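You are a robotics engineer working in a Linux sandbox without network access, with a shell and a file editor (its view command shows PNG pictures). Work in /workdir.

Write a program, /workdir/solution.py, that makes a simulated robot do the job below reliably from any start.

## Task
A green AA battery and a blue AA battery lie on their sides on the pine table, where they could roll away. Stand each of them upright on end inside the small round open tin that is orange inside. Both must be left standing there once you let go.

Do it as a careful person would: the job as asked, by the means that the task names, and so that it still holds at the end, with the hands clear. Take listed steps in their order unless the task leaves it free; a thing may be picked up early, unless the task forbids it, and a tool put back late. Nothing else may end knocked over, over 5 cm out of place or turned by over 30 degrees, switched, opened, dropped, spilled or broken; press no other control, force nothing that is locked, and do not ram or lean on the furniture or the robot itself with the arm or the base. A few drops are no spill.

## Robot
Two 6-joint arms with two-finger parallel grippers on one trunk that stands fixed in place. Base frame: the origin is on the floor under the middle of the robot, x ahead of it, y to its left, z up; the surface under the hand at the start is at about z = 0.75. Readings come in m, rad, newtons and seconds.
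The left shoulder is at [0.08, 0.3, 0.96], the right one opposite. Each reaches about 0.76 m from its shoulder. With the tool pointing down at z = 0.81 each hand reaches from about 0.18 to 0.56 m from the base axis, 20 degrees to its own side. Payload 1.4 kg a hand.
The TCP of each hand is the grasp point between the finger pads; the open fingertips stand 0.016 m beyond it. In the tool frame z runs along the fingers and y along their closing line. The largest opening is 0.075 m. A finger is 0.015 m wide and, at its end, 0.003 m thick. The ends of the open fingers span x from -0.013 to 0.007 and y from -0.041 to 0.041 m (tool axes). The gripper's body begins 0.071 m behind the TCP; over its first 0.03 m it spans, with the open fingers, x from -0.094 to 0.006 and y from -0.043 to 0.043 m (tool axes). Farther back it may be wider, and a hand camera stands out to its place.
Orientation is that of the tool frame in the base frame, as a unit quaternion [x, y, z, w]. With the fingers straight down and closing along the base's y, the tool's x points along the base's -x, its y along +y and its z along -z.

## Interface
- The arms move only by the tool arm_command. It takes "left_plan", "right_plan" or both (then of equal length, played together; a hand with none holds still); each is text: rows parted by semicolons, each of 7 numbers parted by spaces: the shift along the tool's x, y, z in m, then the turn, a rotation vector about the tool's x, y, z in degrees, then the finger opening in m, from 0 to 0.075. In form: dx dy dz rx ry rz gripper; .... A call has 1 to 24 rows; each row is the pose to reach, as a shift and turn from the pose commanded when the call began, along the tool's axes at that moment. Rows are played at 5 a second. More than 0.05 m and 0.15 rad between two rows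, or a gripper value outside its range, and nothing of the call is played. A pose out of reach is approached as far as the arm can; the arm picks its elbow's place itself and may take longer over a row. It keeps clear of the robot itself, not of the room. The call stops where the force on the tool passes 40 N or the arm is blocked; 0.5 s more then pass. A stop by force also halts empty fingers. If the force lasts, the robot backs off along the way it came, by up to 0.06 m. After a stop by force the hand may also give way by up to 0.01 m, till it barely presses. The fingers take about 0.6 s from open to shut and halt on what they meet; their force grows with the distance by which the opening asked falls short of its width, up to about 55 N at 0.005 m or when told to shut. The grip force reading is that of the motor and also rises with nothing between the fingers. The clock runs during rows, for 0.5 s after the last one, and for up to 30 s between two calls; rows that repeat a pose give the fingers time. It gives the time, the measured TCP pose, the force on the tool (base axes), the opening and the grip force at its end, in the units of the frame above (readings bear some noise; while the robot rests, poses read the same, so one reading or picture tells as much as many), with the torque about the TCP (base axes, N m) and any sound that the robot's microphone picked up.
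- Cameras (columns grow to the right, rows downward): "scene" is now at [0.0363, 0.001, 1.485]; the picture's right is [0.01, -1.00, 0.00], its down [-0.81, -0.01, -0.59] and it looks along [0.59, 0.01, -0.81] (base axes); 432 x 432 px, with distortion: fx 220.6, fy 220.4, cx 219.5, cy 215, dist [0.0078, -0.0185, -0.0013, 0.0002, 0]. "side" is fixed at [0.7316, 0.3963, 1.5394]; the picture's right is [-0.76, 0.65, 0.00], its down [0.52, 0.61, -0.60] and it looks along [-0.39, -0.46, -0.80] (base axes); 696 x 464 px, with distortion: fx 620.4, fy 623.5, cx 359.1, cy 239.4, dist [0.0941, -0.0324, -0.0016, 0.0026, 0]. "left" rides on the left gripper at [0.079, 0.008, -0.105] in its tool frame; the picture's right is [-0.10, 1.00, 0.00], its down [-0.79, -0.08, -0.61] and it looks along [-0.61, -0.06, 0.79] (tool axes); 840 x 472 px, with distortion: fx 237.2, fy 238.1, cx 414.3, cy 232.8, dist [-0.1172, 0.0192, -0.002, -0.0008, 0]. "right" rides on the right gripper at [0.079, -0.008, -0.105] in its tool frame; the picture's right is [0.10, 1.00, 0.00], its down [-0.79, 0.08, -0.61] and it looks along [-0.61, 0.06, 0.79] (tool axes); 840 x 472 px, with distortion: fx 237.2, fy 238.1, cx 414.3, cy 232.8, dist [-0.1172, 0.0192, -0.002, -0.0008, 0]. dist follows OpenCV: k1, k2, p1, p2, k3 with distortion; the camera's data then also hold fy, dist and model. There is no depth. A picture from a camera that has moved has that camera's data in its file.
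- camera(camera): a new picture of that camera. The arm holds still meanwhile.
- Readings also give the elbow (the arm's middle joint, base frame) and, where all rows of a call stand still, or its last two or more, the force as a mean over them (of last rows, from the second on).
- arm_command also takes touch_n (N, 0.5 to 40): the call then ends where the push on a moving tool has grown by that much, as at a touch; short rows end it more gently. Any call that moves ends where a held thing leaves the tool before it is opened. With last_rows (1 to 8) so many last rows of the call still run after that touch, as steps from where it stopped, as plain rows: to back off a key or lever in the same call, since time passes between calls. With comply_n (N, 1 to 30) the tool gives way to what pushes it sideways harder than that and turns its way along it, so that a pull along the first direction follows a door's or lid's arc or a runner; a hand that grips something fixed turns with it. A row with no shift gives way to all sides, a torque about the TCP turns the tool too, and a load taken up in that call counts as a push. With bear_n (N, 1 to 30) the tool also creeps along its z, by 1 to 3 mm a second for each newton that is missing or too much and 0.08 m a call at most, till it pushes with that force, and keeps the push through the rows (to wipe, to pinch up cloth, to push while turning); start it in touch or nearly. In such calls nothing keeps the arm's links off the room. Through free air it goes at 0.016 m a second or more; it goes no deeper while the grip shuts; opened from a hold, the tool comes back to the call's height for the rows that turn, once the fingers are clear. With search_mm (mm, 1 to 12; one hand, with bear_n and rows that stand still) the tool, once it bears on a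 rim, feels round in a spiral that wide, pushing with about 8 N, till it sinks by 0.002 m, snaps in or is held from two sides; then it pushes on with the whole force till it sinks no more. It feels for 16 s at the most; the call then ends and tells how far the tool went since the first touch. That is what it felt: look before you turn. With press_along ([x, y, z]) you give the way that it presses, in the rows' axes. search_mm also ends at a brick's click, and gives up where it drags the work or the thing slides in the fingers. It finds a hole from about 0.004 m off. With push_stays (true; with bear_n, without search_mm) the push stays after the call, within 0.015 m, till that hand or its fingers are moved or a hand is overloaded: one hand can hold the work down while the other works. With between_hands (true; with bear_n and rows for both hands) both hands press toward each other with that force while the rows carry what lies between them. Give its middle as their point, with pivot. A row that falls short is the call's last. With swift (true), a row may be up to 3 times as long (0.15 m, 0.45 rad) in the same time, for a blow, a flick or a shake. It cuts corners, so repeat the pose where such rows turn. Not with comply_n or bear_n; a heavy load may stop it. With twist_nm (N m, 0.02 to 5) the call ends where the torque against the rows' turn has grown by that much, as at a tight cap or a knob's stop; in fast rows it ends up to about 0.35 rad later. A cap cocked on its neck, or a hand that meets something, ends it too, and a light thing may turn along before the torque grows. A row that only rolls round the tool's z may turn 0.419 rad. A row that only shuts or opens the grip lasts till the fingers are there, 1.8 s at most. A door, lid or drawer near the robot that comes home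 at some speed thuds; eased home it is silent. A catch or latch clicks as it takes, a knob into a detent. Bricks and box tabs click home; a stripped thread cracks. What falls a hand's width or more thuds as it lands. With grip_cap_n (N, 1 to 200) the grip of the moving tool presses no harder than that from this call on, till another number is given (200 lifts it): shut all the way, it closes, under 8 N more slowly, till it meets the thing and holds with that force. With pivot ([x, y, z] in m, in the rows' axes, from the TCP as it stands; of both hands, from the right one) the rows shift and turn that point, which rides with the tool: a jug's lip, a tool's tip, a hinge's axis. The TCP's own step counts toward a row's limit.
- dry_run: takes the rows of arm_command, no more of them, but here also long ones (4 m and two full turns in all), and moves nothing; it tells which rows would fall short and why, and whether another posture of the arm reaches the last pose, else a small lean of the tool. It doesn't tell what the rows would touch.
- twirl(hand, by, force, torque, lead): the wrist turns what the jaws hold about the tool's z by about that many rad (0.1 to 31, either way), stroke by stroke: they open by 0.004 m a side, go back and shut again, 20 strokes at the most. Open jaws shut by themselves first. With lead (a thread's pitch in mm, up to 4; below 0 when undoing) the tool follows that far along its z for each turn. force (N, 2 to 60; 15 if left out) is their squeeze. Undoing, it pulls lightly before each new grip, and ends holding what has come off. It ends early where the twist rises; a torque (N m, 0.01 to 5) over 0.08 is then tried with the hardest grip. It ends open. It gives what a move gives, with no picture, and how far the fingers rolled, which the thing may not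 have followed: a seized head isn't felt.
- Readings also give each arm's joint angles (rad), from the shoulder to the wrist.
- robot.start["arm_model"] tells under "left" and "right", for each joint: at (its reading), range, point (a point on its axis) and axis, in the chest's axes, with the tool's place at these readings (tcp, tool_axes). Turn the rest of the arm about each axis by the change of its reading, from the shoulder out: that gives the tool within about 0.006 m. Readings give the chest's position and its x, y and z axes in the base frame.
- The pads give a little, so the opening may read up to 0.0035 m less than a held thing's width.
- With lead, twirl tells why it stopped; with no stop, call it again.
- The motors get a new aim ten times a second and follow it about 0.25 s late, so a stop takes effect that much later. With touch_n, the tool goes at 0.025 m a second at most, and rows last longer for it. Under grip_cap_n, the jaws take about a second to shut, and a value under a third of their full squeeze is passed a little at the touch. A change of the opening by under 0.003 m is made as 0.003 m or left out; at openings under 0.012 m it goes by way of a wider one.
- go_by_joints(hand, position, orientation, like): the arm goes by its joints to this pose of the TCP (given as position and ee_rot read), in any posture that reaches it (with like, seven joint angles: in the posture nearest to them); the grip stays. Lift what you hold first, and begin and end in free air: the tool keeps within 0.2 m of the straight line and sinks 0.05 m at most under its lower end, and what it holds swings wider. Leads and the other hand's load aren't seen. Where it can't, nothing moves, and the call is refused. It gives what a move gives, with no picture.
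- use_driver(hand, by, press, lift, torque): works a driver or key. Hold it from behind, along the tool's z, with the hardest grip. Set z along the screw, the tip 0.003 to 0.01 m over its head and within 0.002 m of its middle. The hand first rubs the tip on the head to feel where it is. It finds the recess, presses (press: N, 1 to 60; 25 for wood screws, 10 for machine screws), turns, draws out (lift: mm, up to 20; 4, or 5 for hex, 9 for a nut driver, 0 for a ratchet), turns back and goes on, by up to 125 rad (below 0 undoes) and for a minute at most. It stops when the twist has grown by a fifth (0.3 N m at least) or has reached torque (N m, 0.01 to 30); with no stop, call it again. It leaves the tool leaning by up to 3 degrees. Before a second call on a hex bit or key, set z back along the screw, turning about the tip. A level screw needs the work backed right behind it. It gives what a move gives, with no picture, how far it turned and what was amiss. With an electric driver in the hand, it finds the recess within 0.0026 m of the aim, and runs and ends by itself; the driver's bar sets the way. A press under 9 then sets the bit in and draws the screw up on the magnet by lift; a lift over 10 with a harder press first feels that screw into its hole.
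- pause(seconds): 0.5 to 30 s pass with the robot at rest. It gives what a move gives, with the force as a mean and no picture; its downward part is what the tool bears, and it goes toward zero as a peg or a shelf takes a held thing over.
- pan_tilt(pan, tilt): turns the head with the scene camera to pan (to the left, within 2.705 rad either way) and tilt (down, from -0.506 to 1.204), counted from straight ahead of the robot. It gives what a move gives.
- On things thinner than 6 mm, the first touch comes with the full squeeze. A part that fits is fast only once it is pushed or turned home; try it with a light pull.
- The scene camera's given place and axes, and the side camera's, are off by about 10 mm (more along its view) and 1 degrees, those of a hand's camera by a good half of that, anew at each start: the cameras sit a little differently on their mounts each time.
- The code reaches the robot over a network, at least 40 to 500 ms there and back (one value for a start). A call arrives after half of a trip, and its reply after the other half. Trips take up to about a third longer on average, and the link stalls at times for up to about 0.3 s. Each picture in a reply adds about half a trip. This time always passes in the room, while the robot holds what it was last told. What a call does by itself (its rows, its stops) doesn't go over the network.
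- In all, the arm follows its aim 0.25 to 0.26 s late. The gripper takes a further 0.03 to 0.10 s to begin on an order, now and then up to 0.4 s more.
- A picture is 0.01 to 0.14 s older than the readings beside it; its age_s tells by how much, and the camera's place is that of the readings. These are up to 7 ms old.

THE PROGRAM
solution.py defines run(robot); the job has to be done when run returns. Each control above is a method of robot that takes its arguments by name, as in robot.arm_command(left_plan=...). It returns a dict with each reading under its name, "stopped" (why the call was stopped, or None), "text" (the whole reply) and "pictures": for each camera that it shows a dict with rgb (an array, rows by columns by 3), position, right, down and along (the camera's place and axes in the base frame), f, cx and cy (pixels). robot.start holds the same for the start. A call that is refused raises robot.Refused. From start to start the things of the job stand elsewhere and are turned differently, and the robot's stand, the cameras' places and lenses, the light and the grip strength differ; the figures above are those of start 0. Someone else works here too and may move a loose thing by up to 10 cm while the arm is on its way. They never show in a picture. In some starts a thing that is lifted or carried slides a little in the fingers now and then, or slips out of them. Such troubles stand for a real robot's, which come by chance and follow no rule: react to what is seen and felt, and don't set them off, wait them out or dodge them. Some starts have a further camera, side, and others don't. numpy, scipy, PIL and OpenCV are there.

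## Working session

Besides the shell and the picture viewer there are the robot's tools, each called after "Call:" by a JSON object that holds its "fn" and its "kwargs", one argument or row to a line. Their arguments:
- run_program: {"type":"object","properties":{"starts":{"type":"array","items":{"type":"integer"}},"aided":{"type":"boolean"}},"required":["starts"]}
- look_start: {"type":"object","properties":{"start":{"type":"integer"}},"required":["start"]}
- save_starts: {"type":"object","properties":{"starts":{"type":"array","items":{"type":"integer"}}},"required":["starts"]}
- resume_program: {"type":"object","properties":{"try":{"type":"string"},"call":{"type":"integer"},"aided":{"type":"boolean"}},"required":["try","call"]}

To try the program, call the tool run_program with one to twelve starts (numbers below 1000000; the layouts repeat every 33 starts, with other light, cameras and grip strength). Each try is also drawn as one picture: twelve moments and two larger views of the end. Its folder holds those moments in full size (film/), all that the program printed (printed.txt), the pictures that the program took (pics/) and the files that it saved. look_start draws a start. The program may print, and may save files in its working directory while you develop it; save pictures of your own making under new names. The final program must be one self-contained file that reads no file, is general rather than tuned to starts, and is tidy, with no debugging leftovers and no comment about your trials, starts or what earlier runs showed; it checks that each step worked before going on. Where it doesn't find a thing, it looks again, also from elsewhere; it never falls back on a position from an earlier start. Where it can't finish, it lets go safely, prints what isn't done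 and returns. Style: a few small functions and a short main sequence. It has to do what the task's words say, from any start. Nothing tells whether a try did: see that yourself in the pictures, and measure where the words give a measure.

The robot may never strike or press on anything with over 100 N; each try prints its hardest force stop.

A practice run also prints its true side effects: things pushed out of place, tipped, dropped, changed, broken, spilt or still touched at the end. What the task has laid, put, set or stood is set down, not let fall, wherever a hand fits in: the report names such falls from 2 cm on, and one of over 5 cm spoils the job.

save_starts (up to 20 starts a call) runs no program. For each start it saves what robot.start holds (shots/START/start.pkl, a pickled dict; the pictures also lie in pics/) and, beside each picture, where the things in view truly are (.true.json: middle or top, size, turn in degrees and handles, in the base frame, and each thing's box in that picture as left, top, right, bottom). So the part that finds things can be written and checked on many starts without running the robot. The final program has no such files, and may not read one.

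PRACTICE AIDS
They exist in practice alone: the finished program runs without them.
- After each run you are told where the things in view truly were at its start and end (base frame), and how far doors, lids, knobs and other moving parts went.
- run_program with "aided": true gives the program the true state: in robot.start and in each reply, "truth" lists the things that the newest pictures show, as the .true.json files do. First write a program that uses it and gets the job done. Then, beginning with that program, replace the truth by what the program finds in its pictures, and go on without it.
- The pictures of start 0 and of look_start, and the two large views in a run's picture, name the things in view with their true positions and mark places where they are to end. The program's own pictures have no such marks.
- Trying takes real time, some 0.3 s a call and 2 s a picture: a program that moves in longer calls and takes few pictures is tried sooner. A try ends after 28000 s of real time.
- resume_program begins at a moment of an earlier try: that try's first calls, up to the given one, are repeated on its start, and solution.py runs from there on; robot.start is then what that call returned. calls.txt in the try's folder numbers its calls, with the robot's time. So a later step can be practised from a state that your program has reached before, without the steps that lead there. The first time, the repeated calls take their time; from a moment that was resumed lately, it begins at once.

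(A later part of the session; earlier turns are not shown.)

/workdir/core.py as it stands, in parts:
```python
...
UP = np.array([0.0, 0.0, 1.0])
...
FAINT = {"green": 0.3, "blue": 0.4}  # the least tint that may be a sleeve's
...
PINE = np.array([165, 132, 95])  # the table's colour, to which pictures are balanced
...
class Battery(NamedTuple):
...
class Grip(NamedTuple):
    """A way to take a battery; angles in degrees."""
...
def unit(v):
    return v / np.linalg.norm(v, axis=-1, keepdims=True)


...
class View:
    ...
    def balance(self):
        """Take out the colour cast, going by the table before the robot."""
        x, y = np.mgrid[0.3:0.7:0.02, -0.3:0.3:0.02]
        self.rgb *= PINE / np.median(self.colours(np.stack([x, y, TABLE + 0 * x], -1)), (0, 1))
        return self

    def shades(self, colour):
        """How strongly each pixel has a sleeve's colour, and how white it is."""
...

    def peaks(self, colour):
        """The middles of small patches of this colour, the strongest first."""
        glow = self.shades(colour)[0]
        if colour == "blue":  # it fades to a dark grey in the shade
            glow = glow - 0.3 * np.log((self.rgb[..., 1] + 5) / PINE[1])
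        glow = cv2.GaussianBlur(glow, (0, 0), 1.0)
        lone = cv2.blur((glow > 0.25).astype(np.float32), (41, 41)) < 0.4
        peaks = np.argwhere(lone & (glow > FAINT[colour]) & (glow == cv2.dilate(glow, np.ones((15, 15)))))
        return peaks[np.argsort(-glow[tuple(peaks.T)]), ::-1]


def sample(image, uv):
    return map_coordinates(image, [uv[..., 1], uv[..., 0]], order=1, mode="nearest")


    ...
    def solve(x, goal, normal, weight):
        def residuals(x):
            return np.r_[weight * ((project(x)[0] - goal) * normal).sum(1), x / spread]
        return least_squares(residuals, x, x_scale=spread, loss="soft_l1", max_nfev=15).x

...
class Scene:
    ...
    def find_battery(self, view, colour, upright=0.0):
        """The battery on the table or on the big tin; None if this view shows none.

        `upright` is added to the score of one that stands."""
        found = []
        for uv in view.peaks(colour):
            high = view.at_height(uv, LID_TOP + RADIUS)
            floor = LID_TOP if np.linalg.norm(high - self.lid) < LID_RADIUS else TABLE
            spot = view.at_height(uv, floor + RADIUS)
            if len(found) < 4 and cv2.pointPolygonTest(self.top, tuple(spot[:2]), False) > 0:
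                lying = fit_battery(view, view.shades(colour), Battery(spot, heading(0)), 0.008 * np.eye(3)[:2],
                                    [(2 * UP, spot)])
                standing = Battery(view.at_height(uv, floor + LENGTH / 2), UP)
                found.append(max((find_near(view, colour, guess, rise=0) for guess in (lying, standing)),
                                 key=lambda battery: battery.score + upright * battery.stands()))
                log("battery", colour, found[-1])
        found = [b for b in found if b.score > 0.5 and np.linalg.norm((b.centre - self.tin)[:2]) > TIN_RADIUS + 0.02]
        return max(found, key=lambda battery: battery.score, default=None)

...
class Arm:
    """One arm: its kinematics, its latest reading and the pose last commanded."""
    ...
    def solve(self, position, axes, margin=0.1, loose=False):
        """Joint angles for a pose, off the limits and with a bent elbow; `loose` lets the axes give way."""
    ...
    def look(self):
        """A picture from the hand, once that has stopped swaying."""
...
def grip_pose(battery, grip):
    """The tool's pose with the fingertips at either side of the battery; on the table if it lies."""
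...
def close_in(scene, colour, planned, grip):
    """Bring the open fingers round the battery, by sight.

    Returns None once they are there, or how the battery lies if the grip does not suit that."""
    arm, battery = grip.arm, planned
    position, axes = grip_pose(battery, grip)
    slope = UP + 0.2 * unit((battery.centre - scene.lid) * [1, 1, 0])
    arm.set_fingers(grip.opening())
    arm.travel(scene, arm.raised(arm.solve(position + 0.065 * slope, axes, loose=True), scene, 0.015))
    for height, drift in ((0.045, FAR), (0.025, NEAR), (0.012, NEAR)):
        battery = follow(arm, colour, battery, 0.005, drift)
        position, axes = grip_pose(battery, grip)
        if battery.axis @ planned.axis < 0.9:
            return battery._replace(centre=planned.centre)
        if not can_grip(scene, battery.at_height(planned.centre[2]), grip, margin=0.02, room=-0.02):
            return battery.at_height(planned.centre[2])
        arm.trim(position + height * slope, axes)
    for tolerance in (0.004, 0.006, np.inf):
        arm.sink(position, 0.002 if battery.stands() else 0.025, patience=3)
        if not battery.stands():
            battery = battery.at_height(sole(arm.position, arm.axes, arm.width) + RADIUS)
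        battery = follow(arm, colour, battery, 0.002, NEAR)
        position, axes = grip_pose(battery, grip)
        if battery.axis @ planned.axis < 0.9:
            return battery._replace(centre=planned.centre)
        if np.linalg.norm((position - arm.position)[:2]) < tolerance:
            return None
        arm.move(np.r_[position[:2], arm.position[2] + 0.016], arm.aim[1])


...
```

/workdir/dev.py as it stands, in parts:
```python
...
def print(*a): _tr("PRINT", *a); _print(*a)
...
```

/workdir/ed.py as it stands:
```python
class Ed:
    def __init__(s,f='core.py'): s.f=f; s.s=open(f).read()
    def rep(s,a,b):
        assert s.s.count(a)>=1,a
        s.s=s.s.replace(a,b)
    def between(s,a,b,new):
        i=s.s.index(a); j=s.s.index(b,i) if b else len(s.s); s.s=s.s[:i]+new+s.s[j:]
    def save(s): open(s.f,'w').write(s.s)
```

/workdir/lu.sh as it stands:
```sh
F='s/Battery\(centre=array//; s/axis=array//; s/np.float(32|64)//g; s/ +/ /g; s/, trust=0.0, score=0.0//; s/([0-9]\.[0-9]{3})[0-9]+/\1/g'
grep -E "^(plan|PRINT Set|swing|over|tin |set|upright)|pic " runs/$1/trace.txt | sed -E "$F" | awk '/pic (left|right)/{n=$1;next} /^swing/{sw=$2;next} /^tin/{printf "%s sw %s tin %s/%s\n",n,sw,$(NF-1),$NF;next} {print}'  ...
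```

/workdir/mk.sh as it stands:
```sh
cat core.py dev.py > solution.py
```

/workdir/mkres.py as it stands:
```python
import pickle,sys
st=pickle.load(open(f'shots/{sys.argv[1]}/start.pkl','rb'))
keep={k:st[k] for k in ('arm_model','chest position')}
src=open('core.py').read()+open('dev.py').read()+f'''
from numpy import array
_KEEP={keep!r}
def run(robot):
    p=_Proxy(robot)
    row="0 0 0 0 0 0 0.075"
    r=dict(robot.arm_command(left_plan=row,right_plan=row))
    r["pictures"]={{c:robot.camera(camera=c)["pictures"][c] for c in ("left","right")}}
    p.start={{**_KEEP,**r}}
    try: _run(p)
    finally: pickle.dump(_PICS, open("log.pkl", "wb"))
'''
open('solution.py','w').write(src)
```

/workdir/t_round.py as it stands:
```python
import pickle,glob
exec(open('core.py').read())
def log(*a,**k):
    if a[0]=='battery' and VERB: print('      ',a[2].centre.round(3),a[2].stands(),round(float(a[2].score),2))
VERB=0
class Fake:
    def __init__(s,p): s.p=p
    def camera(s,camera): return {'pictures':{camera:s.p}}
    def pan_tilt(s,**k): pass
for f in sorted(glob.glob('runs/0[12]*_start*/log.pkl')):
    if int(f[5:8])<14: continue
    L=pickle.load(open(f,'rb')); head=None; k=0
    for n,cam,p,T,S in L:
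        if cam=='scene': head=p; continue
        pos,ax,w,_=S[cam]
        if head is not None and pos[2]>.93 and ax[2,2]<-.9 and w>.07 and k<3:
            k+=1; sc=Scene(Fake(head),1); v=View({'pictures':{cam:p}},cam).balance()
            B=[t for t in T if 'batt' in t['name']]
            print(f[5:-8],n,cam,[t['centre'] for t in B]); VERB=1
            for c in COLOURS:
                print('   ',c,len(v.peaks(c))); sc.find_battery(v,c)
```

```bash
cd /workdir; export OMP_NUM_THREADS=1; python3 - <<'E'
from ed import Ed
e=Ed()
e.between('    def peaks(self, colour):','def sample(image','''    def peaks(self, colour):
        """The middles of patches of this colour amid the table's warm tones, the strongest first."""
        glow, (r, g, b) = self.shades(colour)[0], np.moveaxis(self.rgb, -1, 0)
        if colour == "blue":  # it fades to a dark grey in the shade
            glow = glow - 0.3 * np.log((g + 5) / PINE[1])
        glow = cv2.GaussianBlur(glow, (0, 0), 1.0)
        amid = cv2.blur((r > 1.3 * b + 10).astype(np.float32), (41, 41)) > 0.5
        peaks = np.argwhere(amid & (glow > FAINT[colour]) & (glow == cv2.dilate(glow, np.ones((15, 15)))))
        return peaks[np.argsort(-glow[tuple(peaks.T)]), ::-1]


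''')
e.rep("len(found) < 4","len(found) < 6")
e.save()
E
(python3 t_round.py 2>&1 | awk '/^0/{printf "\n%s",$0;next} /^    (green|blue)/{printf "\n  %s %s:",$1,$2;next} {gsub(/ +/," ");printf "%s",$0}' | sed 's/ 0.757\] False/]/g' | cut -c1-200 | head -50) ; time python3 t_heads5.py all | grep -v tin-lid
```

```text
014_start8 28 left [[0.633, 0.239, 0.757], [0.473, -0.067, 0.757]]
  green 1: [0.633 0.236] 1.46
  blue 10: [ 0.492 -0.087] 1.72 [ 0.659 -0.256] 0.45 [0.51 0.299] 0.38 [0.534 0.128 0.775] True 0.79 [0.568 0.105 0.836] False 0.82 [0.534 0.128 0.775] True 0.79
015_start28 32 left [[0.269, 0.088, 0.007], [0.386, -0.19, 0.757]]
  green 0:
  blue 6: [ 0.405 -0.2] 1.77 [ 0.405 -0.2] 1.77 [0.533 0.139 0.775] True 0.8 [0.528 0.131 0.775] True 0.81 [0.558 0.119 0.836] False 0.87 [0.558 0.119 0.836] False 0.87
015_start28 44 right [[0.269, 0.088, 0.007], [0.386, -0.19, 0.757]]
  green 0:
  blue 6: [ 0.386 -0.187] 1.73 [ 0.386 -0.187] 1.72 [ 0.385 -0.187] 1.73 [ 0.525 -0.25] 0.63 [ 0.525 -0.25] 0.62
015_start28 58 left [[0.269, 0.088, 0.007], [0.386, -0.19, 0.757]]
  green 0:
  blue 6: [ 0.405 -0.2] 1.74 [ 0.405 -0.2] 1.74 [0.55 0.105] 1.19 [0.53 0.196] 0.68 [0.559 0.106 0.836] False 0.86 [0.559 0.106 0.836] False 0.86
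017_start14 11 left [[0.509, 0.077, 0.775], [0.488, -0.454, 0.757]]
  green 1: [0.528 0.073 0.775] True 1.51
  blue 5: [0.52 0.262] 0.57 [ 0.546 -0.51] 1.51 [0.52 0.262] 0.56 [ 0.546 -0.51] 1.51
017_start14 35 left [[0.509, 0.077, 0.775], [0.488, -0.454, 0.757]]
  green 1: [0.528 0.074 0.775] True 1.51
  blue 4: [0.529 0.263] 0.64 [ 0.546 -0.51] 1.49 [ 0.546 -0.51] 1.49
017_start14 59 left [[0.509, 0.077, 0.775], [0.488, -0.454, 0.757]]
  green 1: [0.528 0.074 0.775] True 1.48
  blue 4: [ 0.546 -0.509] 1.5 [ 0.546 -0.509] 1.5 [0.52 0.259] 0.61
018_start14 11 left [[0.509, 0.077, 0.775], [0.488, -0.454, 0.757]]
  green 1: [0.528 0.073 0.775] True 1.42
  blue 5: [ 0.545 -0.509] 1.49 [ 0.545 -0.509] 1.49 [0.425 0.008] 0.4 [0.518 0.261] 0.57
021_start118 115 left [[0.54, 0.356, 0.775], [0.371, 0.061, 0.757]]
  green 8: [0.344 0.278] 0.46 [0.349 0.339] 0.42 [0.278 0.317] 0.49 [0.289 0.315] 0.39 [0.349 0.339] 0.42 [0.278 0.317] 0.49
  blue 8: [0.343 0.068] 1.63 [0.343 0.068] 1.63 [0.53 0.15 0.836] False 1.16 [0.496 0.19] 0.89 [0.496 0.189] 0.88 [0.518 0.172 0.836] False 0.93
021_start118 129 right [[0.54, 0.356, 0.775], [0.371, 0.061, 0.757]]
  green 1: [0.613 0.49] 0.99
  blue 7: [0.386 0.08] 1.43 [0.386 0.08] 1.43 [ 0.54 -0.25] 0.59 [ 0.434 -0.025] 0.37 [ 0.54 -0.25] 0.58 [0.593 0.385 0.775] True 0.93
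021_start118 153 left [[0.54, 0.356, 0.775], [0.371, 0.061, 0.757]]
  green 14: [0.272 0.321] 0.42 [0.364 0.243] 0.5 [0.344 0.346] 0.39 [0.293 0.312] 0.53 [0.363 0.336] 0.37 [0.496 0.36] 0.45
  blue 9: [0.343 0.068] 1.57 [0.343 0.068] 1.57 [0.497 0.327] 0.36 [0.526 0.147 0.836] False 1.19 [0.496 0.19] 0.88 [0.497 0.191] 0.88
027_start146 284 left [[0.538, -0.142, 0.858], [0.419, -0.377, 0.775]]
  green 0:
  blue 4: [ 0.475 -0.446 0.775] True 1.6 [0.527 0.265] 0.78 [0.659 0.09] 0.84
027_start146 310 left [[0.538, -0.142, 0.858], [0.419, -0.377, 0.775]]
  green 0:
  blue 2: [ 0.475 -0.446 0.775] True 1.59 [0.669 0.089] 0.86
027_start146 336 left [[0.538, -0.142, 0.858], [0.419, -0.377, 0.775]]
  green 0:
  blue 5: [ 0.474 -0.446 0.775] True 1.6 [ 0.474 -0.448 0.775] True 1.6 [0.418 0.031] 0.41 [0.669 0.087] 0.86
('012_start8', 7, 'green', 2, 0.008, 0.757, True, 0.81)
('012_start8', 147, 'green', 2, 0.008, 0.757, True, 0.93)
('012_start8', 278, 'green', 2, 0.023, 0.849, False, 0.64)
('014_start18', 55, 'blue', 2, 0.003, 0.757, True, 1.01)
('015_start28', 23, 'green', 'none')
('015_start28', 49, 'green', 'none')
('5', 0, 'blue', 2, 0.235, 0.757, False, 0.52)
('14', 0, 'blue', 2, 0.298, 0.757, False, 0.8)
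('20', 0, 'green', 2, 0.24, 0.757, False, 0.65)
('25', 0, 'blue', 2, 0.247, 0.757, False, 0.68)
('32', 0, 'blue', 2, 0.39, 0.757, False, 0.65)
('33', 0, 'blue', 2, 0.15, 0.757, False, 0.65)
('38', 0, 'blue', 2, 0.214, 0.757, False, 0.57)
('500', 0, 'blue', 2, 0.217, 0.757, False, 0.65)
('501', 0, 'blue', 2, 0.382, 0.757, False, 0.79)
('509', 0, 'blue', 2, 0.176, 0.757, False, 0.54)
('520', 0, 'blue', 2, 0.245, 0.757, False, 0.62)
('527', 0, 'blue', 2, 0.392, 0.757, False, 0.68)
('533', 0, 'blue', 2, 0.265, 0.757, False, 0.74)
('534', 0, 'blue', 2, 0.365, 0.757, False, 0.75)
[[0.41546251 0.22499989]
 [0.44290313 0.23      ]
 [0.66218748 0.24436594]
 [0.72586876 0.3746341 ]
 [0.73477498 0.41298172]]
real	3m48.788s
user	6m53.929s
sys	0m34.095s
```

```bash
cd /workdir; python3 - <<'E'
from ed import Ed
e=Ed()
e.rep('''            if battery := scene.find_battery(arm.look().balance(), colour):
''','''            battery = scene.find_battery(arm.look().balance(), colour)
            if battery and battery.score > 0.9:
''')
e.save()
E
python3 mkres.py 14; sed -n 266,273p runs/027_start146/calls.txt; sed -n 18,24p runs/015_start28/calls.txt
```

```text
266 290.1 s go_by_joints
267 291.9 s arm_command
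268 293.1 s go_by_joints
269 294.5 s go_by_joints
270 295.8 s go_by_joints
271 297.2 s pan_tilt
272 297.5 s camera
273 298.8 s arm_command
18 20.8 s arm_command
19 22.1 s go_by_joints
20 23.5 s go_by_joints
21 24.9 s go_by_joints
22 26.2 s pan_tilt
23 26.3 s camera
24 27.5 s arm_command
```

Call:
{"fn": "resume_program", "kwargs": {
  "try": "027_start146",
  "call": 270,
  "aided": true
}}

```text
start 146: the program ran to its end; ended at 536 s after 217 calls; force stops 1, the hardest at 40 N; side effects: none; picture: runs/028_start146/film.png
truly, at the start (base frame, m): rechargeable aa battery middle [0.526, 0.153, 0.757], turned -49.0 degrees; round pick tin middle [0.52, -0.135, 0.84], turned 0.0 degrees; rechargeable aa battery middle [0.488, -0.454, 0.757], turned 6.0 degrees; lid middle [0.54, -0.135, 0.82], turned 0.0 degrees; tin of toffees middle [0.54, -0.135, 0.788], turned 0.0 degrees; pick tin lid middle [0.7, -0.315, 0.753], turned 0.0 degrees; eraser middle [0.65, 0.085, 0.756], turned 0.0 degrees
truly, at the end (base frame, m): rechargeable aa battery middle [0.538, -0.142, 0.858], turned 105.0 degrees; round pick tin middle [0.52, -0.135, 0.84], turned 0.0 degrees; rechargeable aa battery middle [0.508, -0.129, 0.858], turned -123.0 degrees
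Setback: the blue battery is not where it was
Setback: stopped (right hand): the held thing left the tool; the commanded pose is now the measured one
Setback: stopped (right hand): the force on the tool passed its limit at 40 N (the readings are from after the stop); the commanded pose is now the measured one
The green battery stands in the tin.
The blue battery stands in the tin.
```

```bash
cd /workdir; F='s/Battery\(centre=array//; s/axis=array//; s/np.float(32|64)//g; s/ +/ /g; s/, trust=0.0, score=0.0//; s/([0-9]\.[0-9]{3})[0-9]+/\1/g'; grep -E "^(plan|PRINT|seen|battery|set|swing)|pic s" runs/028_start146/trace.txt | sed -E "$F" | sed -E 's/\[\[0.538, -0.142, 0.858\] y[-0-9.]+ t90\]//' | cut -c1-130; grep -B14 "PRINT.*its limit" runs/028_start146/trace.txt | sed -E "$F" | cut -c1-130
```

```text
 #2 pic scene  [[0.419, -0.377, 0.775] y-77.0 t90]
battery green ([ 0.541, -0.151, 0.836]), ([-0.139, 0.990, 0. ]), trust=(0.175), score=(1.017))
battery green ([ 0.500, -0.120, 0.836]), ([0.457, 0.889, 0. ]), trust=(0.083), score=(1.164))
 #14 pic scene  [[0.419, -0.377, 0.775] y-77.0 t90]
battery blue ([ 0.414, -0.366, 0.757]), ([-0.704, 0.710, 0. ]), trust=(0.087), score=(0.724))
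plan right (15, 0, 180, 0) ([ 0.36 , -0.33 , 0.757]), ([-0.161, 0.986, 0. ]))
seen ([ 0.414, -0.379, 0.756 ]), ([ 0.568, -0.822, 0. ]), trust=(0.013), score=(0.343)) 0.198
PRINT Setback: the blue battery is not where it was
 #24 pic scene  [[0.419, -0.377, 0.775] y-77.0 t90]
battery blue ([ 0.422, -0.373, 0.775 ]), ([0., 0., 1.]), trust=(0.048), score=(0.811))
plan right (38, 0, 0, 0.006) ([ 0.48 , -0.33 , 0.757]), ([-0.327, -0.945, 0. ]))
seen ([ 0.444, -0.386 , 0.775 ]), ([0., 0., 1.]), trust=(0.227), score=(1.159)) 0.535
seen ([ 0.443, -0.384, 0.774]), ([0., 0., 1.]), trust=(0.617), score=(1.350)) 0.393
seen ([ 0.444 , -0.383, 0.776 ]), ([0., 0., 1.]), trust=(0.890), score=(1.279)) 0.313
seen ([ 0.451, -0.386, 0.777]), ([0., 0., 1.]), trust=(0.796), score=(0.842)) 0.115
seen ([ 0.444, -0.385, 0.778]), ([0., 0., 1.]), trust=(0.693), score=(0.872)) 0.126
plan right (25, 0, 0, 0.008) None
seen ([ 0.481, -0.342, 0.759]), ([-0.323, -0.946, 0. ]), trust=(0.285), score=(1.677)) 0.032
seen ([ 0.481, -0.345, 0.759]), ([-0.328, -0.944, 0. ]), trust=(0.576), score=(1.622)) -0.008
seen ([ 0.479, -0.344, 0.759]), ([-0.335, -0.942, 0. ]), trust=(0.840), score=(1.567)) -0.025
seen ([ 0.478, -0.341, 0.757]), ([-0.324, -0.945, 0. ]), trust=(1.119), score=(1.503)) -0.041
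seen ([ 0.478, -0.342, 0.757]), ([-0.324, -0.945, 0. ]), trust=(1.447), score=(1.558)) -0.047
PRINT Setback: stopped (right hand): the held thing left the tool; the commanded pose is now the measured one
 #104 pic scene  [[0.604, -0.396, 0.757] y61.0 t1]
battery blue ([ 0.593, -0.386, 0.757]), ([0.501, 0.865 , 0. ]), trust=(0.112), score=(1.431))
plan right (30, 0, 180, 0) ([ 0.51 , -0.42 , 0.757]), ([0.340, 0.940, 0. ]))
seen ([ 0.607, -0.407, 0.764]), ([0.513, 0.857, 0. ]), trust=(0.445), score=(1.754)) -0.013
PRINT Setback: stopped (right hand): the force on the tool passed its limit at 40 N (the readings are from after the stop); the co
 #118 pic scene  [[0.601, -0.392, 0.757] y46.0 t51]
battery blue ([ 0.591, -0.382, 0.757]), ([0.714 , 0.700, 0. ]), trust=(0.096), score=(1.346))
plan right (-38, 0, 0, 0) ([ 0.51 , -0.42 , 0.757]), ([0.340, 0.940, 0. ]))
seen ([ 0.604, -0.400, 0.763]), ([0.706, 0.707, 0. ]), trust=(0.281), score=(1.187)) -0.792
seen ([ 0.601 , -0.404, 0.765]), ([0.677, 0.735, 0. ]), trust=(0.686), score=(1.186)) -0.816
seen ([ 0.602, -0.401, 0.761]), ([0.685, 0.728, 0. ]), trust=(0.821), score=(0.796)) -0.878
seen ([ 0.61 , -0.388, 0.763]), ([0.396, 0.918, 0. ]), trust=(1.015), score=(0.573)) -0.950
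plan right (25, 0, 0, 0.008) None
seen ([ 0.515, -0.413, 0.764]), ([0.351, 0.936, 0. ]), trust=(0.453), score=(1.763)) -0.107
seen ([ 0.516, -0.410, 0.762]), ([0.366, 0.930, 0. ]), trust=(0.832), score=(1.682)) -0.121
seen ([ 0.515, -0.409 , 0.761]), ([0.356, 0.934, 0. ]), trust=(1.296), score=(1.682)) -0.086
seen ([ 0.511, -0.407, 0.757]), ([0.330, 0.943, 0. ]), trust=(1.635), score=(1.476)) -0.075
seen ([ 0.511, -0.407, 0.756]), ([0.344, 0.938, 0. ]), trust=(1.818), score=(1.356)) -0.071
swing 3.149
swing 0.033
swing -0.891
set [ 0.000 -0.000 -0.000]
PRINT The green battery stands in the tin.
PRINT The blue battery stands in the tin.
 #104 pic scene [[0.538, -0.142, 0.858] y66.0 t90] [[0.604, -0.396, 0.757] y61.0 t1]
scene [ 0.525 -0.13 0.829] [ 0.512 -0.131 0.829] [1. 0. 0.] 0.76 259
battery blue ([ 0.593, -0.386, 0.757]), ([0.501, 0.865 , 0. ]), trust=(0.112), score=(1.431))
plan right (30, 0, 180, 0) ([ 0.51 , -0.42 , 0.757]), ([0.340, 0.940, 0. ]))
 #105 r t413.8 [ 0.136 -0.508 0.989] lag [ 1.3 -2. -0.7] [-0.2 -0. 0.2] F[0.7, -2.8, 1.0] w0.038 
travel right 0.028
 #106 r t415.0 [ 0.295 -0.544 0.966] lag [-1.7 -0.5 1.8] [-0.4 -0. -0. ] F[-5.1, 5.6, -2.2] w0.038 
 #107 r t416.2 [ 0.461 -0.509 0.910] lag [-2.5 1. -1.7] [-0.1 0.2 0.2] F[-1.7, 0.8, -0.8] w0.038 
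 #108 r t417.4 [ 0.594 -0.406 0.835] lag [2.1 1.4 1.3] [-0.8 -0.9 0.4] F[-2.8, 2.4, -1.6] w0.038 
 #109 r t418.7 [ 0.591 -0.405 0.833] lag [-0.9 2.5 -1.1] [-0.5 0. 0.2] F[-9.4, 4.8, -1.2] w0.038 
 #110 pic right [[0.538, -0.142, 0.858] y66.0 t90] [[0.604, -0.396, 0.757] y61.0 t1]
seen ([ 0.607, -0.407, 0.764]), ([0.513, 0.857, 0. ]), trust=(0.445), score=(1.754)) -0.013
 #111 r t420.6 [ 0.611 -0.429 0.831] lag [ 5.9 -2.2 8.1] [-1.4 -1.7 0.2] F[-5.0, 3.2, 2.1] w0.038 
 #112 r t422.3 [ 0.600 -0.422 0.790] lag [0. 0. 0.] [0. 0. 0.] F[-11.8, 5.8, -1.8] w0.038 stopped (right hand): the force on the t
PRINT Setback: stopped (right hand): the force on the tool passed its limit at 40 N (the readings are from after the stop); the co
```

```bash
cd /workdir; ls runs/028_start146/; wc -l runs/028_start146/calls.txt; grep -nE "41[7-9]\.|42[0-4]\." runs/028_start146/calls.txt; grep -A4 "#112 r" runs/028_start146/trace.txt | cut -c1-330; cat > t_k.py <<'E'
import pickle
exec(open('core.py').read())
def log(*a,**k): pass
np.set_printoptions(precision=3,suppress=True,linewidth=200)
class R: start=pickle.load(open('shots/14/start.pkl','rb'))
arm=Arm(R,'right'); print(arm.range.T)
b=Battery(np.array([.607,-.407,.764]),unit(np.array([.513,.857,0])))
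g=Grip(arm,30,0,180,0); p,ax=grip_pose(b,g); print(p)
for h in (.065,.045,.025,0):
    for m in (.1,.02,0): print(h,m,arm.solve(p+h*UP,ax,m))
E
python3 t_k.py
```

```text
calls.txt
d000_mount.png
d002_scene.png
d009_mount.png
d009_tin.png
d014_scene.png
d019_mount.png
d024_scene.png
d030_mount.png
d104_scene.png
d118_scene.png
d192_tin.png
d195_tin.png
d198_tin.png
d211_tin.png
film
film.png
log.pkl
pics
printed.txt
solution.py
trace.txt
487 runs/028_start146/calls.txt
381:381 417.4 s go_by_joints
382:382 418.7 s pause
383:383 418.9 s camera
384:384 420.6 s arm_command
385:385 422.3 s pause
386:386 424.1 s arm_command
  #112 r t422.3 [ 0.6006 -0.422   0.7902] lag [0. 0. 0.] [0. 0. 0.] F[-11.8, 5.8, -1.8] w0.0381 stopped (right hand): the force on the tool passed its limit at 40 N (the readings are from after the stop); the commanded pose is now the measured one
PRINT Setback: stopped (right hand): the force on the tool passed its limit at 40 N (the readings are from after the stop); the commanded pose is now the measured one
  #113 r t424.1 [ 0.5982 -0.4198  0.8474] lag [ 3.4 -0.6 10.6] [-0.8 -1.7  0.1] F[13.6, -7.7, -1.3] w0.0381 
  #114 r t425.4 [ 0.598  -0.4199  1.0003] lag [ 0.4 -0.1 13.7] [-0.8 -1.1  0.3] F[1.6, -0.1, 3.3] w0.0381 
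  #115 r t426.7 [ 0.3782 -0.5328  1.0043] lag [ 0.3 -0.4 -1. ] [ 0.5  0.4 -0.1] F[4.4, -5.5, 2.6] w0.0381 
[[-2.583 -1.536  0.     0.035 -1.536  0.035 -2.059]
 [ 3.019  2.059  0.     3.054  1.536  3.107  2.059]]
[ 0.602 -0.415  0.776]
0.065 0.1 None
0.065 0.02 None
0.065 0 [-0.429  1.257  0.     0.571  1.25   1.051  1.698]
0.045 0.1 None
0.045 0.02 [-0.429  1.269  0.     0.627  1.183  1.051  1.698]
0.045 0 [-0.429  1.267  0.     0.631  1.18   1.051  1.698]
0.025 0.1 None
0.025 0.02 [-0.429  1.289  0.     0.667  1.122  1.051  1.698]
0.025 0 [-0.429  1.289  0.     0.667  1.122  1.051  1.698]
0 0.1 None
0 0.02 [-0.429  1.328  0.     0.689  1.062  1.051  1.698]
0 0 [-0.429  1.328  0.     0.689  1.062  1.051  1.698]
```

```bash
cd /workdir; sed -i 's/margin=0.02, room=-0.02/margin=0.05, room=-0.02/' core.py; python3 mkres.py 28
```

```text
(no output)
```

Call:
{"fn": "resume_program", "kwargs": {
  "try": "015_start28",
  "call": 21,
  "aided": true
}}

```text
start 28: the program ran to its end; ended at 558 s after 517 calls; force stops 0; side effects: cell on the floor; picture: runs/029_start28/film.png
truly, at the start (base frame, m): rechargeable aa battery middle [0.293, 0.261, 0.757], turned -58.0 degrees; round pick tin middle [0.52, 0.124, 0.84], turned 0.0 degrees; rechargeable aa battery middle [0.386, -0.19, 0.757], turned -51.0 degrees; lid middle [0.54, 0.124, 0.82], turned 0.0 degrees; tin of toffees middle [0.54, 0.124, 0.788], turned 0.0 degrees; eraser middle [0.65, 0.344, 0.756], turned 0.0 degrees; pick tin lid middle [0.7, -0.056, 0.753], turned 0.0 degrees
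truly, at the end (base frame, m): rechargeable aa battery middle [0.269, 0.088, 0.007], turned 130.0 degrees; round pick tin middle [0.52, 0.124, 0.84], turned 0.0 degrees; rechargeable aa battery middle [0.536, 0.126, 0.858], turned -136.0 degrees
Setback: the green battery is not in view
Setback: the green battery is not in view
Setback: the green battery is not in view
Setback: the green battery is not in view
Setback: the green battery is not in view
Setback: the green battery is not in view
Setback: the green battery is not in view
Setback: the green battery is not in view
Setback: the green battery is not in view
Setback: the green battery is not in view
Setback: the green battery is not in view
Setback: the green battery is not in view
Not done: the green battery is not seen standing in the tin.
The blue battery stands in the tin.
```

```bash
cd /workdir; sh mk.sh
```

```text
(no output)
```

Call:
{"fn": "run_program", "kwargs": {
  "starts": [150,151,152,153,154,155,156,157,158,159,160,161],
  "aided": true
}}

```text
start 150: the program ran to its end; ended at 175 s after 136 calls; force stops 0; side effects: none; picture: runs/030_start150/film.png
truly, at the start (base frame, m): rechargeable aa battery middle [0.361, 0.136, 0.757], turned 57.0 degrees; round pick tin middle [0.518, 0.065, 0.84], turned 45.0 degrees; rechargeable aa battery middle [0.614, -0.218, 0.757], turned -31.0 degrees; eraser middle [0.454, 0.313, 0.756], turned 45.0 degrees; lid middle [0.532, 0.079, 0.82], turned 45.0 degrees; tin of toffees middle [0.532, 0.079, 0.788], turned 45.0 degrees
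truly, at the end (base frame, m): rechargeable aa battery middle [0.459, 0.146, 0.757], turned 54.0 degrees; round pick tin middle [0.518, 0.065, 0.84], turned 45.0 degrees; rechargeable aa battery middle [0.54, 0.062, 0.858], turned 68.0 degrees; eraser middle [0.454, 0.313, 0.756], turned 45.0 degrees
Setback: the green battery is not where it was
Setback: the green battery is out of reach
Setback: the green battery is out of reach
Setback: the green battery is out of reach
Setback: the green battery is out of reach
Setback: the green battery is out of reach
Setback: the green battery is out of reach
Setback: the green battery is out of reach
Setback: the green battery is out of reach
Setback: the green battery is out of reach
Setback: the green battery is out of reach
Setback: the green battery is out of reach
Not done: the green battery is not seen standing in the tin.
The blue battery stands in the tin.

start 151: the program ran to its end; ended at 275 s after 238 calls; force stops 0; side effects: none; picture: runs/030_start151/film.png
truly, at the start (base frame, m): rechargeable aa battery middle [0.574, 0.369, 0.757], turned 35.0 degrees; round pick tin middle [0.52, 0.176, 0.84], turned 0.0 degrees; rechargeable aa battery middle [0.371, 0.061, 0.757], turned -54.0 degrees; pick tin lid middle [0.7, -0.004, 0.753], turned 0.0 degrees
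truly, at the end (base frame, m): rechargeable aa battery middle [0.534, 0.185, 0.858], turned -58.0 degrees; round pick tin middle [0.52, 0.176, 0.84], turned 0.0 degrees; rechargeable aa battery middle [0.506, 0.175, 0.858], turned -155.0 degrees
Setback: the green battery is not where it was
The green battery stands in the tin.
The blue battery stands in the tin.

start 152: the program ran to its end; ended at 312 s after 250 calls; force stops 0; side effects: none; picture: runs/030_start152/film.png
truly, at the start (base frame, m): rechargeable aa battery middle [0.344, 0.068, 0.757], turned 23.0 degrees; round pick tin middle [0.484, 0.031, 0.84], turned 45.0 degrees; rechargeable aa battery middle [0.518, -0.126, 0.757], turned -170.0 degrees; eraser middle [0.42, 0.279, 0.756], turned 45.0 degrees; lid middle [0.498, 0.045, 0.82], turned 45.0 degrees; tin of toffees middle [0.498, 0.045, 0.788], turned 45.0 degrees
truly, at the end (base frame, m): rechargeable aa battery middle [0.506, 0.027, 0.858], turned 22.0 degrees; round pick tin middle [0.484, 0.031, 0.84], turned 45.0 degrees; rechargeable aa battery middle [0.471, 0.025, 0.858], turned -113.0 degrees; eraser middle [0.42, 0.279, 0.756], turned 45.0 degrees
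Setback: the blue battery has swung round in the fingers
The green battery stands in the tin.
The blue battery stands in the tin.

start 153: the program ran to its end; ended at 209 s after 185 calls; force stops 0; side effects: none; picture: runs/030_start153/film.png
truly, at the start (base frame, m): rechargeable aa battery middle [0.47, 0.262, 0.757], turned 156.0 degrees; round pick tin middle [0.636, 0.08, 0.84], turned 0.0 degrees; rechargeable aa battery middle [0.495, -0.237, 0.757], turned -44.0 degrees; lid middle [0.656, 0.08, 0.82], turned 0.0 degrees; tin of toffees middle [0.656, 0.08, 0.788], turned 0.0 degrees; eraser middle [0.766, 0.3, 0.756], turned 0.0 degrees
truly, at the end (base frame, m): rechargeable aa battery middle [0.655, 0.083, 0.858], turned 127.0 degrees; round pick tin middle [0.636, 0.08, 0.84], turned 0.0 degrees; rechargeable aa battery middle [0.622, 0.078, 0.858], turned -148.0 degrees
The green battery stands in the tin.
The blue battery stands in the tin.

start 154: the program ran to its end; ended at 258 s after 201 calls; force stops 0; side effects: none; picture: runs/030_start154/film.png
truly, at the start (base frame, m): rechargeable aa battery middle [0.568, 0.16, 0.757], turned -22.0 degrees; round pick tin middle [0.52, -0.021, 0.84], turned 0.0 degrees; rechargeable aa battery middle [0.413, -0.267, 0.757], turned 139.0 degrees; eraser middle [0.65, 0.199, 0.756], turned 0.0 degrees; lid middle [0.54, -0.021, 0.82], turned 0.0 degrees; tin of toffees middle [0.54, -0.021, 0.788], turned 0.0 degrees; pick tin lid middle [0.7, -0.201, 0.753], turned 0.0 degrees
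truly, at the end (base frame, m): rechargeable aa battery middle [0.537, -0.018, 0.858], turned 110.0 degrees; round pick tin middle [0.52, -0.021, 0.84], turned 0.0 degrees; rechargeable aa battery middle [0.508, -0.016, 0.858], turned 162.0 degrees
The green battery stands in the tin.
The blue battery stands in the tin.

start 155: the program ran to its end; ended at 183 s after 191 calls; force stops 0; side effects: none; picture: runs/030_start155/film.png
truly, at the start (base frame, m): rechargeable aa battery middle [0.45, -0.09, 0.757], turned -17.0 degrees; round pick tin middle [0.52, -0.212, 0.84], turned 0.0 degrees; rechargeable aa battery middle [0.488, -0.39, 0.757], turned -68.0 degrees; lid middle [0.54, -0.212, 0.82], turned 0.0 degrees; tin of toffees middle [0.54, -0.212, 0.788], turned 0.0 degrees; pick tin lid middle [0.7, -0.392, 0.753], turned 0.0 degrees; eraser middle [0.65, 0.008, 0.756], turned 0.0 degrees
truly, at the end (base frame, m): rechargeable aa battery middle [0.536, -0.223, 0.858], turned 97.0 degrees; round pick tin middle [0.52, -0.212, 0.84], turned 0.0 degrees; rechargeable aa battery middle [0.508, -0.204, 0.858], turned 168.0 degrees
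The green battery stands in the tin.
The blue battery stands in the tin.

start 156: the program ran to its end; ended at 260 s after 224 calls; force stops 0; side effects: none; picture: runs/030_start156/film.png
truly, at the start (base frame, m): rechargeable aa battery middle [0.32, 0.187, 0.757], turned -16.0 degrees; round pick tin middle [0.458, 0.006, 0.84], turned 45.0 degrees; rechargeable aa battery middle [0.582, -0.177, 0.757], turned -112.0 degrees; eraser middle [0.395, 0.253, 0.756], turned 45.0 degrees; lid middle [0.472, 0.02, 0.82], turned 45.0 degrees; tin of toffees middle [0.472, 0.02, 0.788], turned 45.0 degrees; pick tin lid middle [0.713, 0.006, 0.753], turned 45.0 degrees
truly, at the end (base frame, m): rechargeable aa battery middle [0.48, 0.001, 0.858], turned -57.0 degrees; round pick tin middle [0.458, 0.006, 0.84], turned 45.0 degrees; rechargeable aa battery middle [0.443, 0.009, 0.858], turned 170.0 degrees; eraser middle [0.395, 0.253, 0.756], turned 45.0 degrees
Setback: the green battery is not where it was
The green battery stands in the tin.
The blue battery stands in the tin.

start 157: the program ran to its end; ended at 189 s after 158 calls; force stops 0; side effects: none; picture: runs/030_start157/film.png
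truly, at the start (base frame, m): rechargeable aa battery middle [0.467, 0.103, 0.757], turned -174.0 degrees; round pick tin middle [0.57, -0.155, 0.84], turned 0.0 degrees; rechargeable aa battery middle [0.399, -0.441, 0.757], turned 101.0 degrees; lid middle [0.59, -0.155, 0.82], turned 0.0 degrees; tin of toffees middle [0.59, -0.155, 0.788], turned 0.0 degrees; pick tin lid middle [0.75, -0.335, 0.753], turned 0.0 degrees; eraser middle [0.7, 0.065, 0.756], turned 0.0 degrees
truly, at the end (base frame, m): rechargeable aa battery middle [0.589, -0.163, 0.858], turned 128.0 degrees; round pick tin middle [0.57, -0.155, 0.84], turned 0.0 degrees; rechargeable aa battery middle [0.56, -0.151, 0.858], turned 157.0 degrees
The green battery stands in the tin.
The blue battery stands in the tin.

start 158: the program ran to its end; ended at 563 s after 549 calls; force stops 0; side effects: none; picture: runs/030_start158/film.png
truly, at the start (base frame, m): rechargeable aa battery middle [0.339, 0.149, 0.757], turned 8.0 degrees; round pick tin middle [0.57, -0.045, 0.84], turned 0.0 degrees; rechargeable aa battery middle [0.621, -0.188, 0.757], turned 25.0 degrees; lid middle [0.59, -0.045, 0.82], turned 0.0 degrees; tin of toffees middle [0.59, -0.045, 0.788], turned 0.0 degrees; eraser middle [0.7, 0.175, 0.756], turned 0.0 degrees; pick tin lid middle [0.75, -0.225, 0.753], turned 0.0 degrees
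truly, at the end (base frame, m): rechargeable aa battery middle [0.537, -0.018, 0.836], turned 89.0 degrees; round pick tin middle [0.579, -0.049, 0.84], turned 6.0 degrees; rechargeable aa battery middle [0.593, -0.052, 0.858], turned -165.0 degrees
Setback: the green battery is not where it was
Setback: stopped (left hand): the held thing left the tool; the commanded pose is now the measured one
Setback: the green battery is not in view
Setback: the green battery is not in view
Setback: the green battery is not in view
Setback: the green battery is not in view
Setback: the green battery is not in view
Setback: the green battery is not in view
Setback: the green battery is not where it was
Setback: the green battery is not in view
Setback: the green battery is not in view
Setback: the green battery is not in view
Not done: the green battery is not seen standing in the tin.
The blue battery stands in the tin.

start 159: the program ran to its end; ended at 193 s after 157 calls; force stops 0; side effects: none; picture: runs/030_start159/film.png
truly, at the start (base frame, m): rechargeable aa battery middle [0.528, 0.202, 0.757], turned 87.0 degrees; round pick tin middle [0.568, -0.07, 0.84], turned 0.0 degrees; rechargeable aa battery middle [0.47, -0.194, 0.757], turned 86.0 degrees; lid middle [0.588, -0.07, 0.82], turned 0.0 degrees; tin of toffees middle [0.588, -0.07, 0.788], turned 0.0 degrees; eraser middle [0.698, 0.15, 0.756], turned 0.0 degrees; pick tin lid middle [0.748, -0.25, 0.753], turned 0.0 degrees
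truly, at the end (base frame, m): rechargeable aa battery middle [0.585, -0.072, 0.858], turned 134.0 degrees; round pick tin middle [0.568, -0.07, 0.84], turned 0.0 degrees; rechargeable aa battery middle [0.551, -0.07, 0.858], turned -153.0 degrees
The green battery stands in the tin.
The blue battery stands in the tin.

start 160: the program ran to its end; ended at 139 s after 120 calls; force stops 0; side effects: none; picture: runs/030_start160/film.png
truly, at the start (base frame, m): rechargeable aa battery middle [0.293, 0.261, 0.757], turned -58.0 degrees; round pick tin middle [0.52, 0.124, 0.84], turned 0.0 degrees; rechargeable aa battery middle [0.386, -0.19, 0.757], turned -51.0 degrees; lid middle [0.54, 0.124, 0.82], turned 0.0 degrees; tin of toffees middle [0.54, 0.124, 0.788], turned 0.0 degrees; eraser middle [0.65, 0.344, 0.756], turned 0.0 degrees; pick tin lid middle [0.7, -0.056, 0.753], turned 0.0 degrees
truly, at the end (base frame, m): rechargeable aa battery middle [0.536, 0.126, 0.858], turned 139.0 degrees; round pick tin middle [0.52, 0.124, 0.84], turned 0.0 degrees; rechargeable aa battery middle [0.509, 0.122, 0.858], turned -145.0 degrees
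The green battery stands in the tin.
The blue battery stands in the tin.

start 161: the program ran to its end; ended at 194 s after 208 calls; force stops 0; side effects: none; picture: runs/030_start161/film.png
truly, at the start (base frame, m): rechargeable aa battery middle [0.284, 0.082, 0.757], turned -168.0 degrees; round pick tin middle [0.52, -0.1, 0.84], turned 0.0 degrees; rechargeable aa battery middle [0.304, -0.264, 0.757], turned 127.0 degrees; lid middle [0.54, -0.1, 0.82], turned 0.0 degrees; tin of toffees middle [0.54, -0.1, 0.788], turned 0.0 degrees; pick tin lid middle [0.7, -0.28, 0.753], turned 0.0 degrees; eraser middle [0.65, 0.12, 0.756], turned 0.0 degrees
truly, at the end (base frame, m): rechargeable aa battery middle [0.542, -0.111, 0.858], turned 63.0 degrees; round pick tin middle [0.52, -0.1, 0.84], turned 0.0 degrees; rechargeable aa battery middle [0.508, -0.098, 0.858], turned -133.0 degrees
The green battery stands in the tin.
The blue battery stands in the tin.
```

```bash
cd /workdir; F='s/Battery\(centre=array//; s/axis=array//; s/np.float(32|64)//g; s/ +/ /g; s/, trust=0.0, score=0.0//; s/([0-9]\.[0-9]{3})[0-9]+/\1/g'; grep -E "^(plan|PRINT|seen|battery|scene)|pic s" runs/030_start150/trace.txt | sed -E "$F" | head -14 | cut -c1-130; grep -B12 -A8 "PRINT.*held thing" runs/030_start158/trace.txt | sed -E "$F" | cut -c1-140; python3 - <<'E'
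import pickle,cv2,numpy as np
ims=[]
for run,k in (('030_start150',1),('030_start158',2)):
    L=[r for r in pickle.load(open(f'runs/{run}/log.pkl','rb')) if r[1]=='scene']
    p=L[k][2]['rgb']; ims.append(cv2.resize(p[140:270,150:290,::-1],None,fx=5,fy=5,interpolation=cv2.INTER_CUBIC))
cv2.imwrite('v/a.png',np.hstack(ims))
last=None
for n,c,p,T,S in pickle.load(open('runs/030_start158/log.pkl','rb')):
    s=[(t['name'][:5],t['centre']) for t in T if t['name']=='round pick tin']
    if s and s!=last: print(n,s); last=s
E
```

```text
 #10 pic scene [[0.361, 0.136, 0.757] y57.0 t0] [[0.614, -0.218, 0.757] y-31.0 t0]
scene [0.53 0.065 0.829] [0.523 0.055 0.829 ] [0.716 0.698 0. ] 0.770 309
battery green ([0.364, 0.125, 0.757]), ([0.565, 0.825 , 0. ]), trust=(0.190), score=(1.004))
plan left (25, 0, 0, 0.008) None
seen ([0.361, 0.134, 0.759]), ([0.586, 0.809, 0. ]), trust=(0.655), score=(1.607)) -0.050
seen ([0.360, 0.135, 0.760]), ([0.577, 0.816, 0. ]), trust=(0.556), score=(0.190)) -0.058
PRINT Setback: the green battery is not where it was
 #24 pic scene [[0.459, 0.146, 0.757] y54.0 t129] [[0.614, -0.218, 0.757] y-31.0 t0]
scene [0.53 0.07 0.829] [0.523 0.055 0.829 ] [0.716 0.698 0. ] 0.773 317
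battery green ([0.463, 0.133, 0.757]), ([0.588, 0.808, 0. ]), trust=(0.254), score=(1.092))
PRINT Setback: the green battery is out of reach
 #26 pic scene [[0.459, 0.146, 0.757] y54.0 t129] [[0.614, -0.218, 0.757] y-31.0 t0]
scene [0.53 0.065 0.829] [0.523 0.054 0.829 ] [0.715 0.699 0. ] 0.769 319
battery green ([0.463, 0.131, 0.757]), ([0.596, 0.802, 0. ]), trust=(0.266), score=(1.146))
 #56 l t56.7 [0.273 0.033 0.766] lag [-0. -3.6 6.1] [-0.6 -0.2 -0.1] F[-0.9, -1.4, 3.7] w0.038 
 #57 l t57.5 [0.273 0.033 0.766] lag [-0. -3.5 9.7] [-0.5 -0.1 -0.2] F[-3.2, 3.5, 6.0] w0.037 
 #58 l t58.3 [0.273 0.033 0.766 ] lag [-0. -3.4 13.6] [-0.5 -0.1 -0.2] F[-1.9, 0.4, 6.0] w0.037 
 #59 l t59.5 [0.273 0.033 0.766] lag [-0. -3.4 13.7] [-0.5 -0.1 -0.2] F[-2.4, 0.0, 6.2] w0.037 
 #60 pic left [[0.284, 0.072, 0.757] y-100.0 t130] [[0.621, -0.188, 0.757] y25.0 t0]
seen ([0.277, 0.053, 0.755]), ([-0.216, -0.976, 0. ]), trust=(1.163), score=(1.468)) -0.062
 #61 l t60.9 [0.278 0.031 0.765] lag [ 5.3 -5.3 13.4] [-0.8 -1.7 -0.7] F[0.0, 1.0, 5.6] w0.012 
 #62 l t62.1 [0.277 0.032 0.804] lag [-1.7 1. -6.1] [ 0.4 -0.1 -0.2] F[-1.2, -0.7, -2.2] w0.012 
travel left 0.05
 #63 l t63.2 [0.277 0.032 0.946] lag [ 0.2 -0.9 2. ] [-0.8 0.1 0.4] F[0.1, -0.1, -0.3] w0.012 
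 #64 l t64.2 [ 0.387 -0.012 0.907] lag [ 0.4 0.3 -8.1] [ 1. 0.4 -0. ] F[0.9, -0.5, -1.0] w0.012 
 #65 l t65.5 [ 0.48 -0.014 0.945 ] lag [0. 0. 0.] [0. 0. 0.] F[-5.4, 3.9, -2.0] w0.0 stopped (left hand): the held thing left the tool; the 
PRINT Setback: stopped (left hand): the held thing left the tool; the commanded pose is now the measured one
 #66 l t66.4 [ 0.479 -0.013 0.972] lag [ -0.9 0.7 -12.2] [ 1. 1.2 -0.2] F[2.1, -1.8, -2.7] w0.0 
 #67 l t67.8 [0.428 0.410 0.963 ] lag [ 3.9 0.1 -1.6] [ 0.3 -0.2 -0.7] F[3.7, 1.2, 1.3] w0.0 
 #68 l t69.2 [0.135 0.51 0.989] lag [-0.2 3.2 -0.3] [ 0.3 0.2 -0.5] F[1.6, 1.8, 0.0] w0.0 
 #70 pic scene [[0.537, -0.018, 0.836] y89.0 t65] [[0.621, -0.188, 0.757] y25.0 t0]
scene [ 0.565 -0.04 0.829] [ 0.557 -0.047 0.829 ] [ 1. -0.006 0. ] 0.798 387
battery green ([ 0.513, -0.023, 0.836]), ([ 0.016, -0.999, 0. ]), trust=(0.095), score=(0.926))
 #71 l t72.3 [0.135 0.508 0.989] lag [ 0.5 1.8 -0.7] [ 0.1 0.3 -0.1] F[0.1, 1.0, 0.7] w0.075 
travel left 0.028
10 [('round', [0.57, -0.045, 0.84])]
70 [('round', [0.579, -0.049, 0.84])]
```

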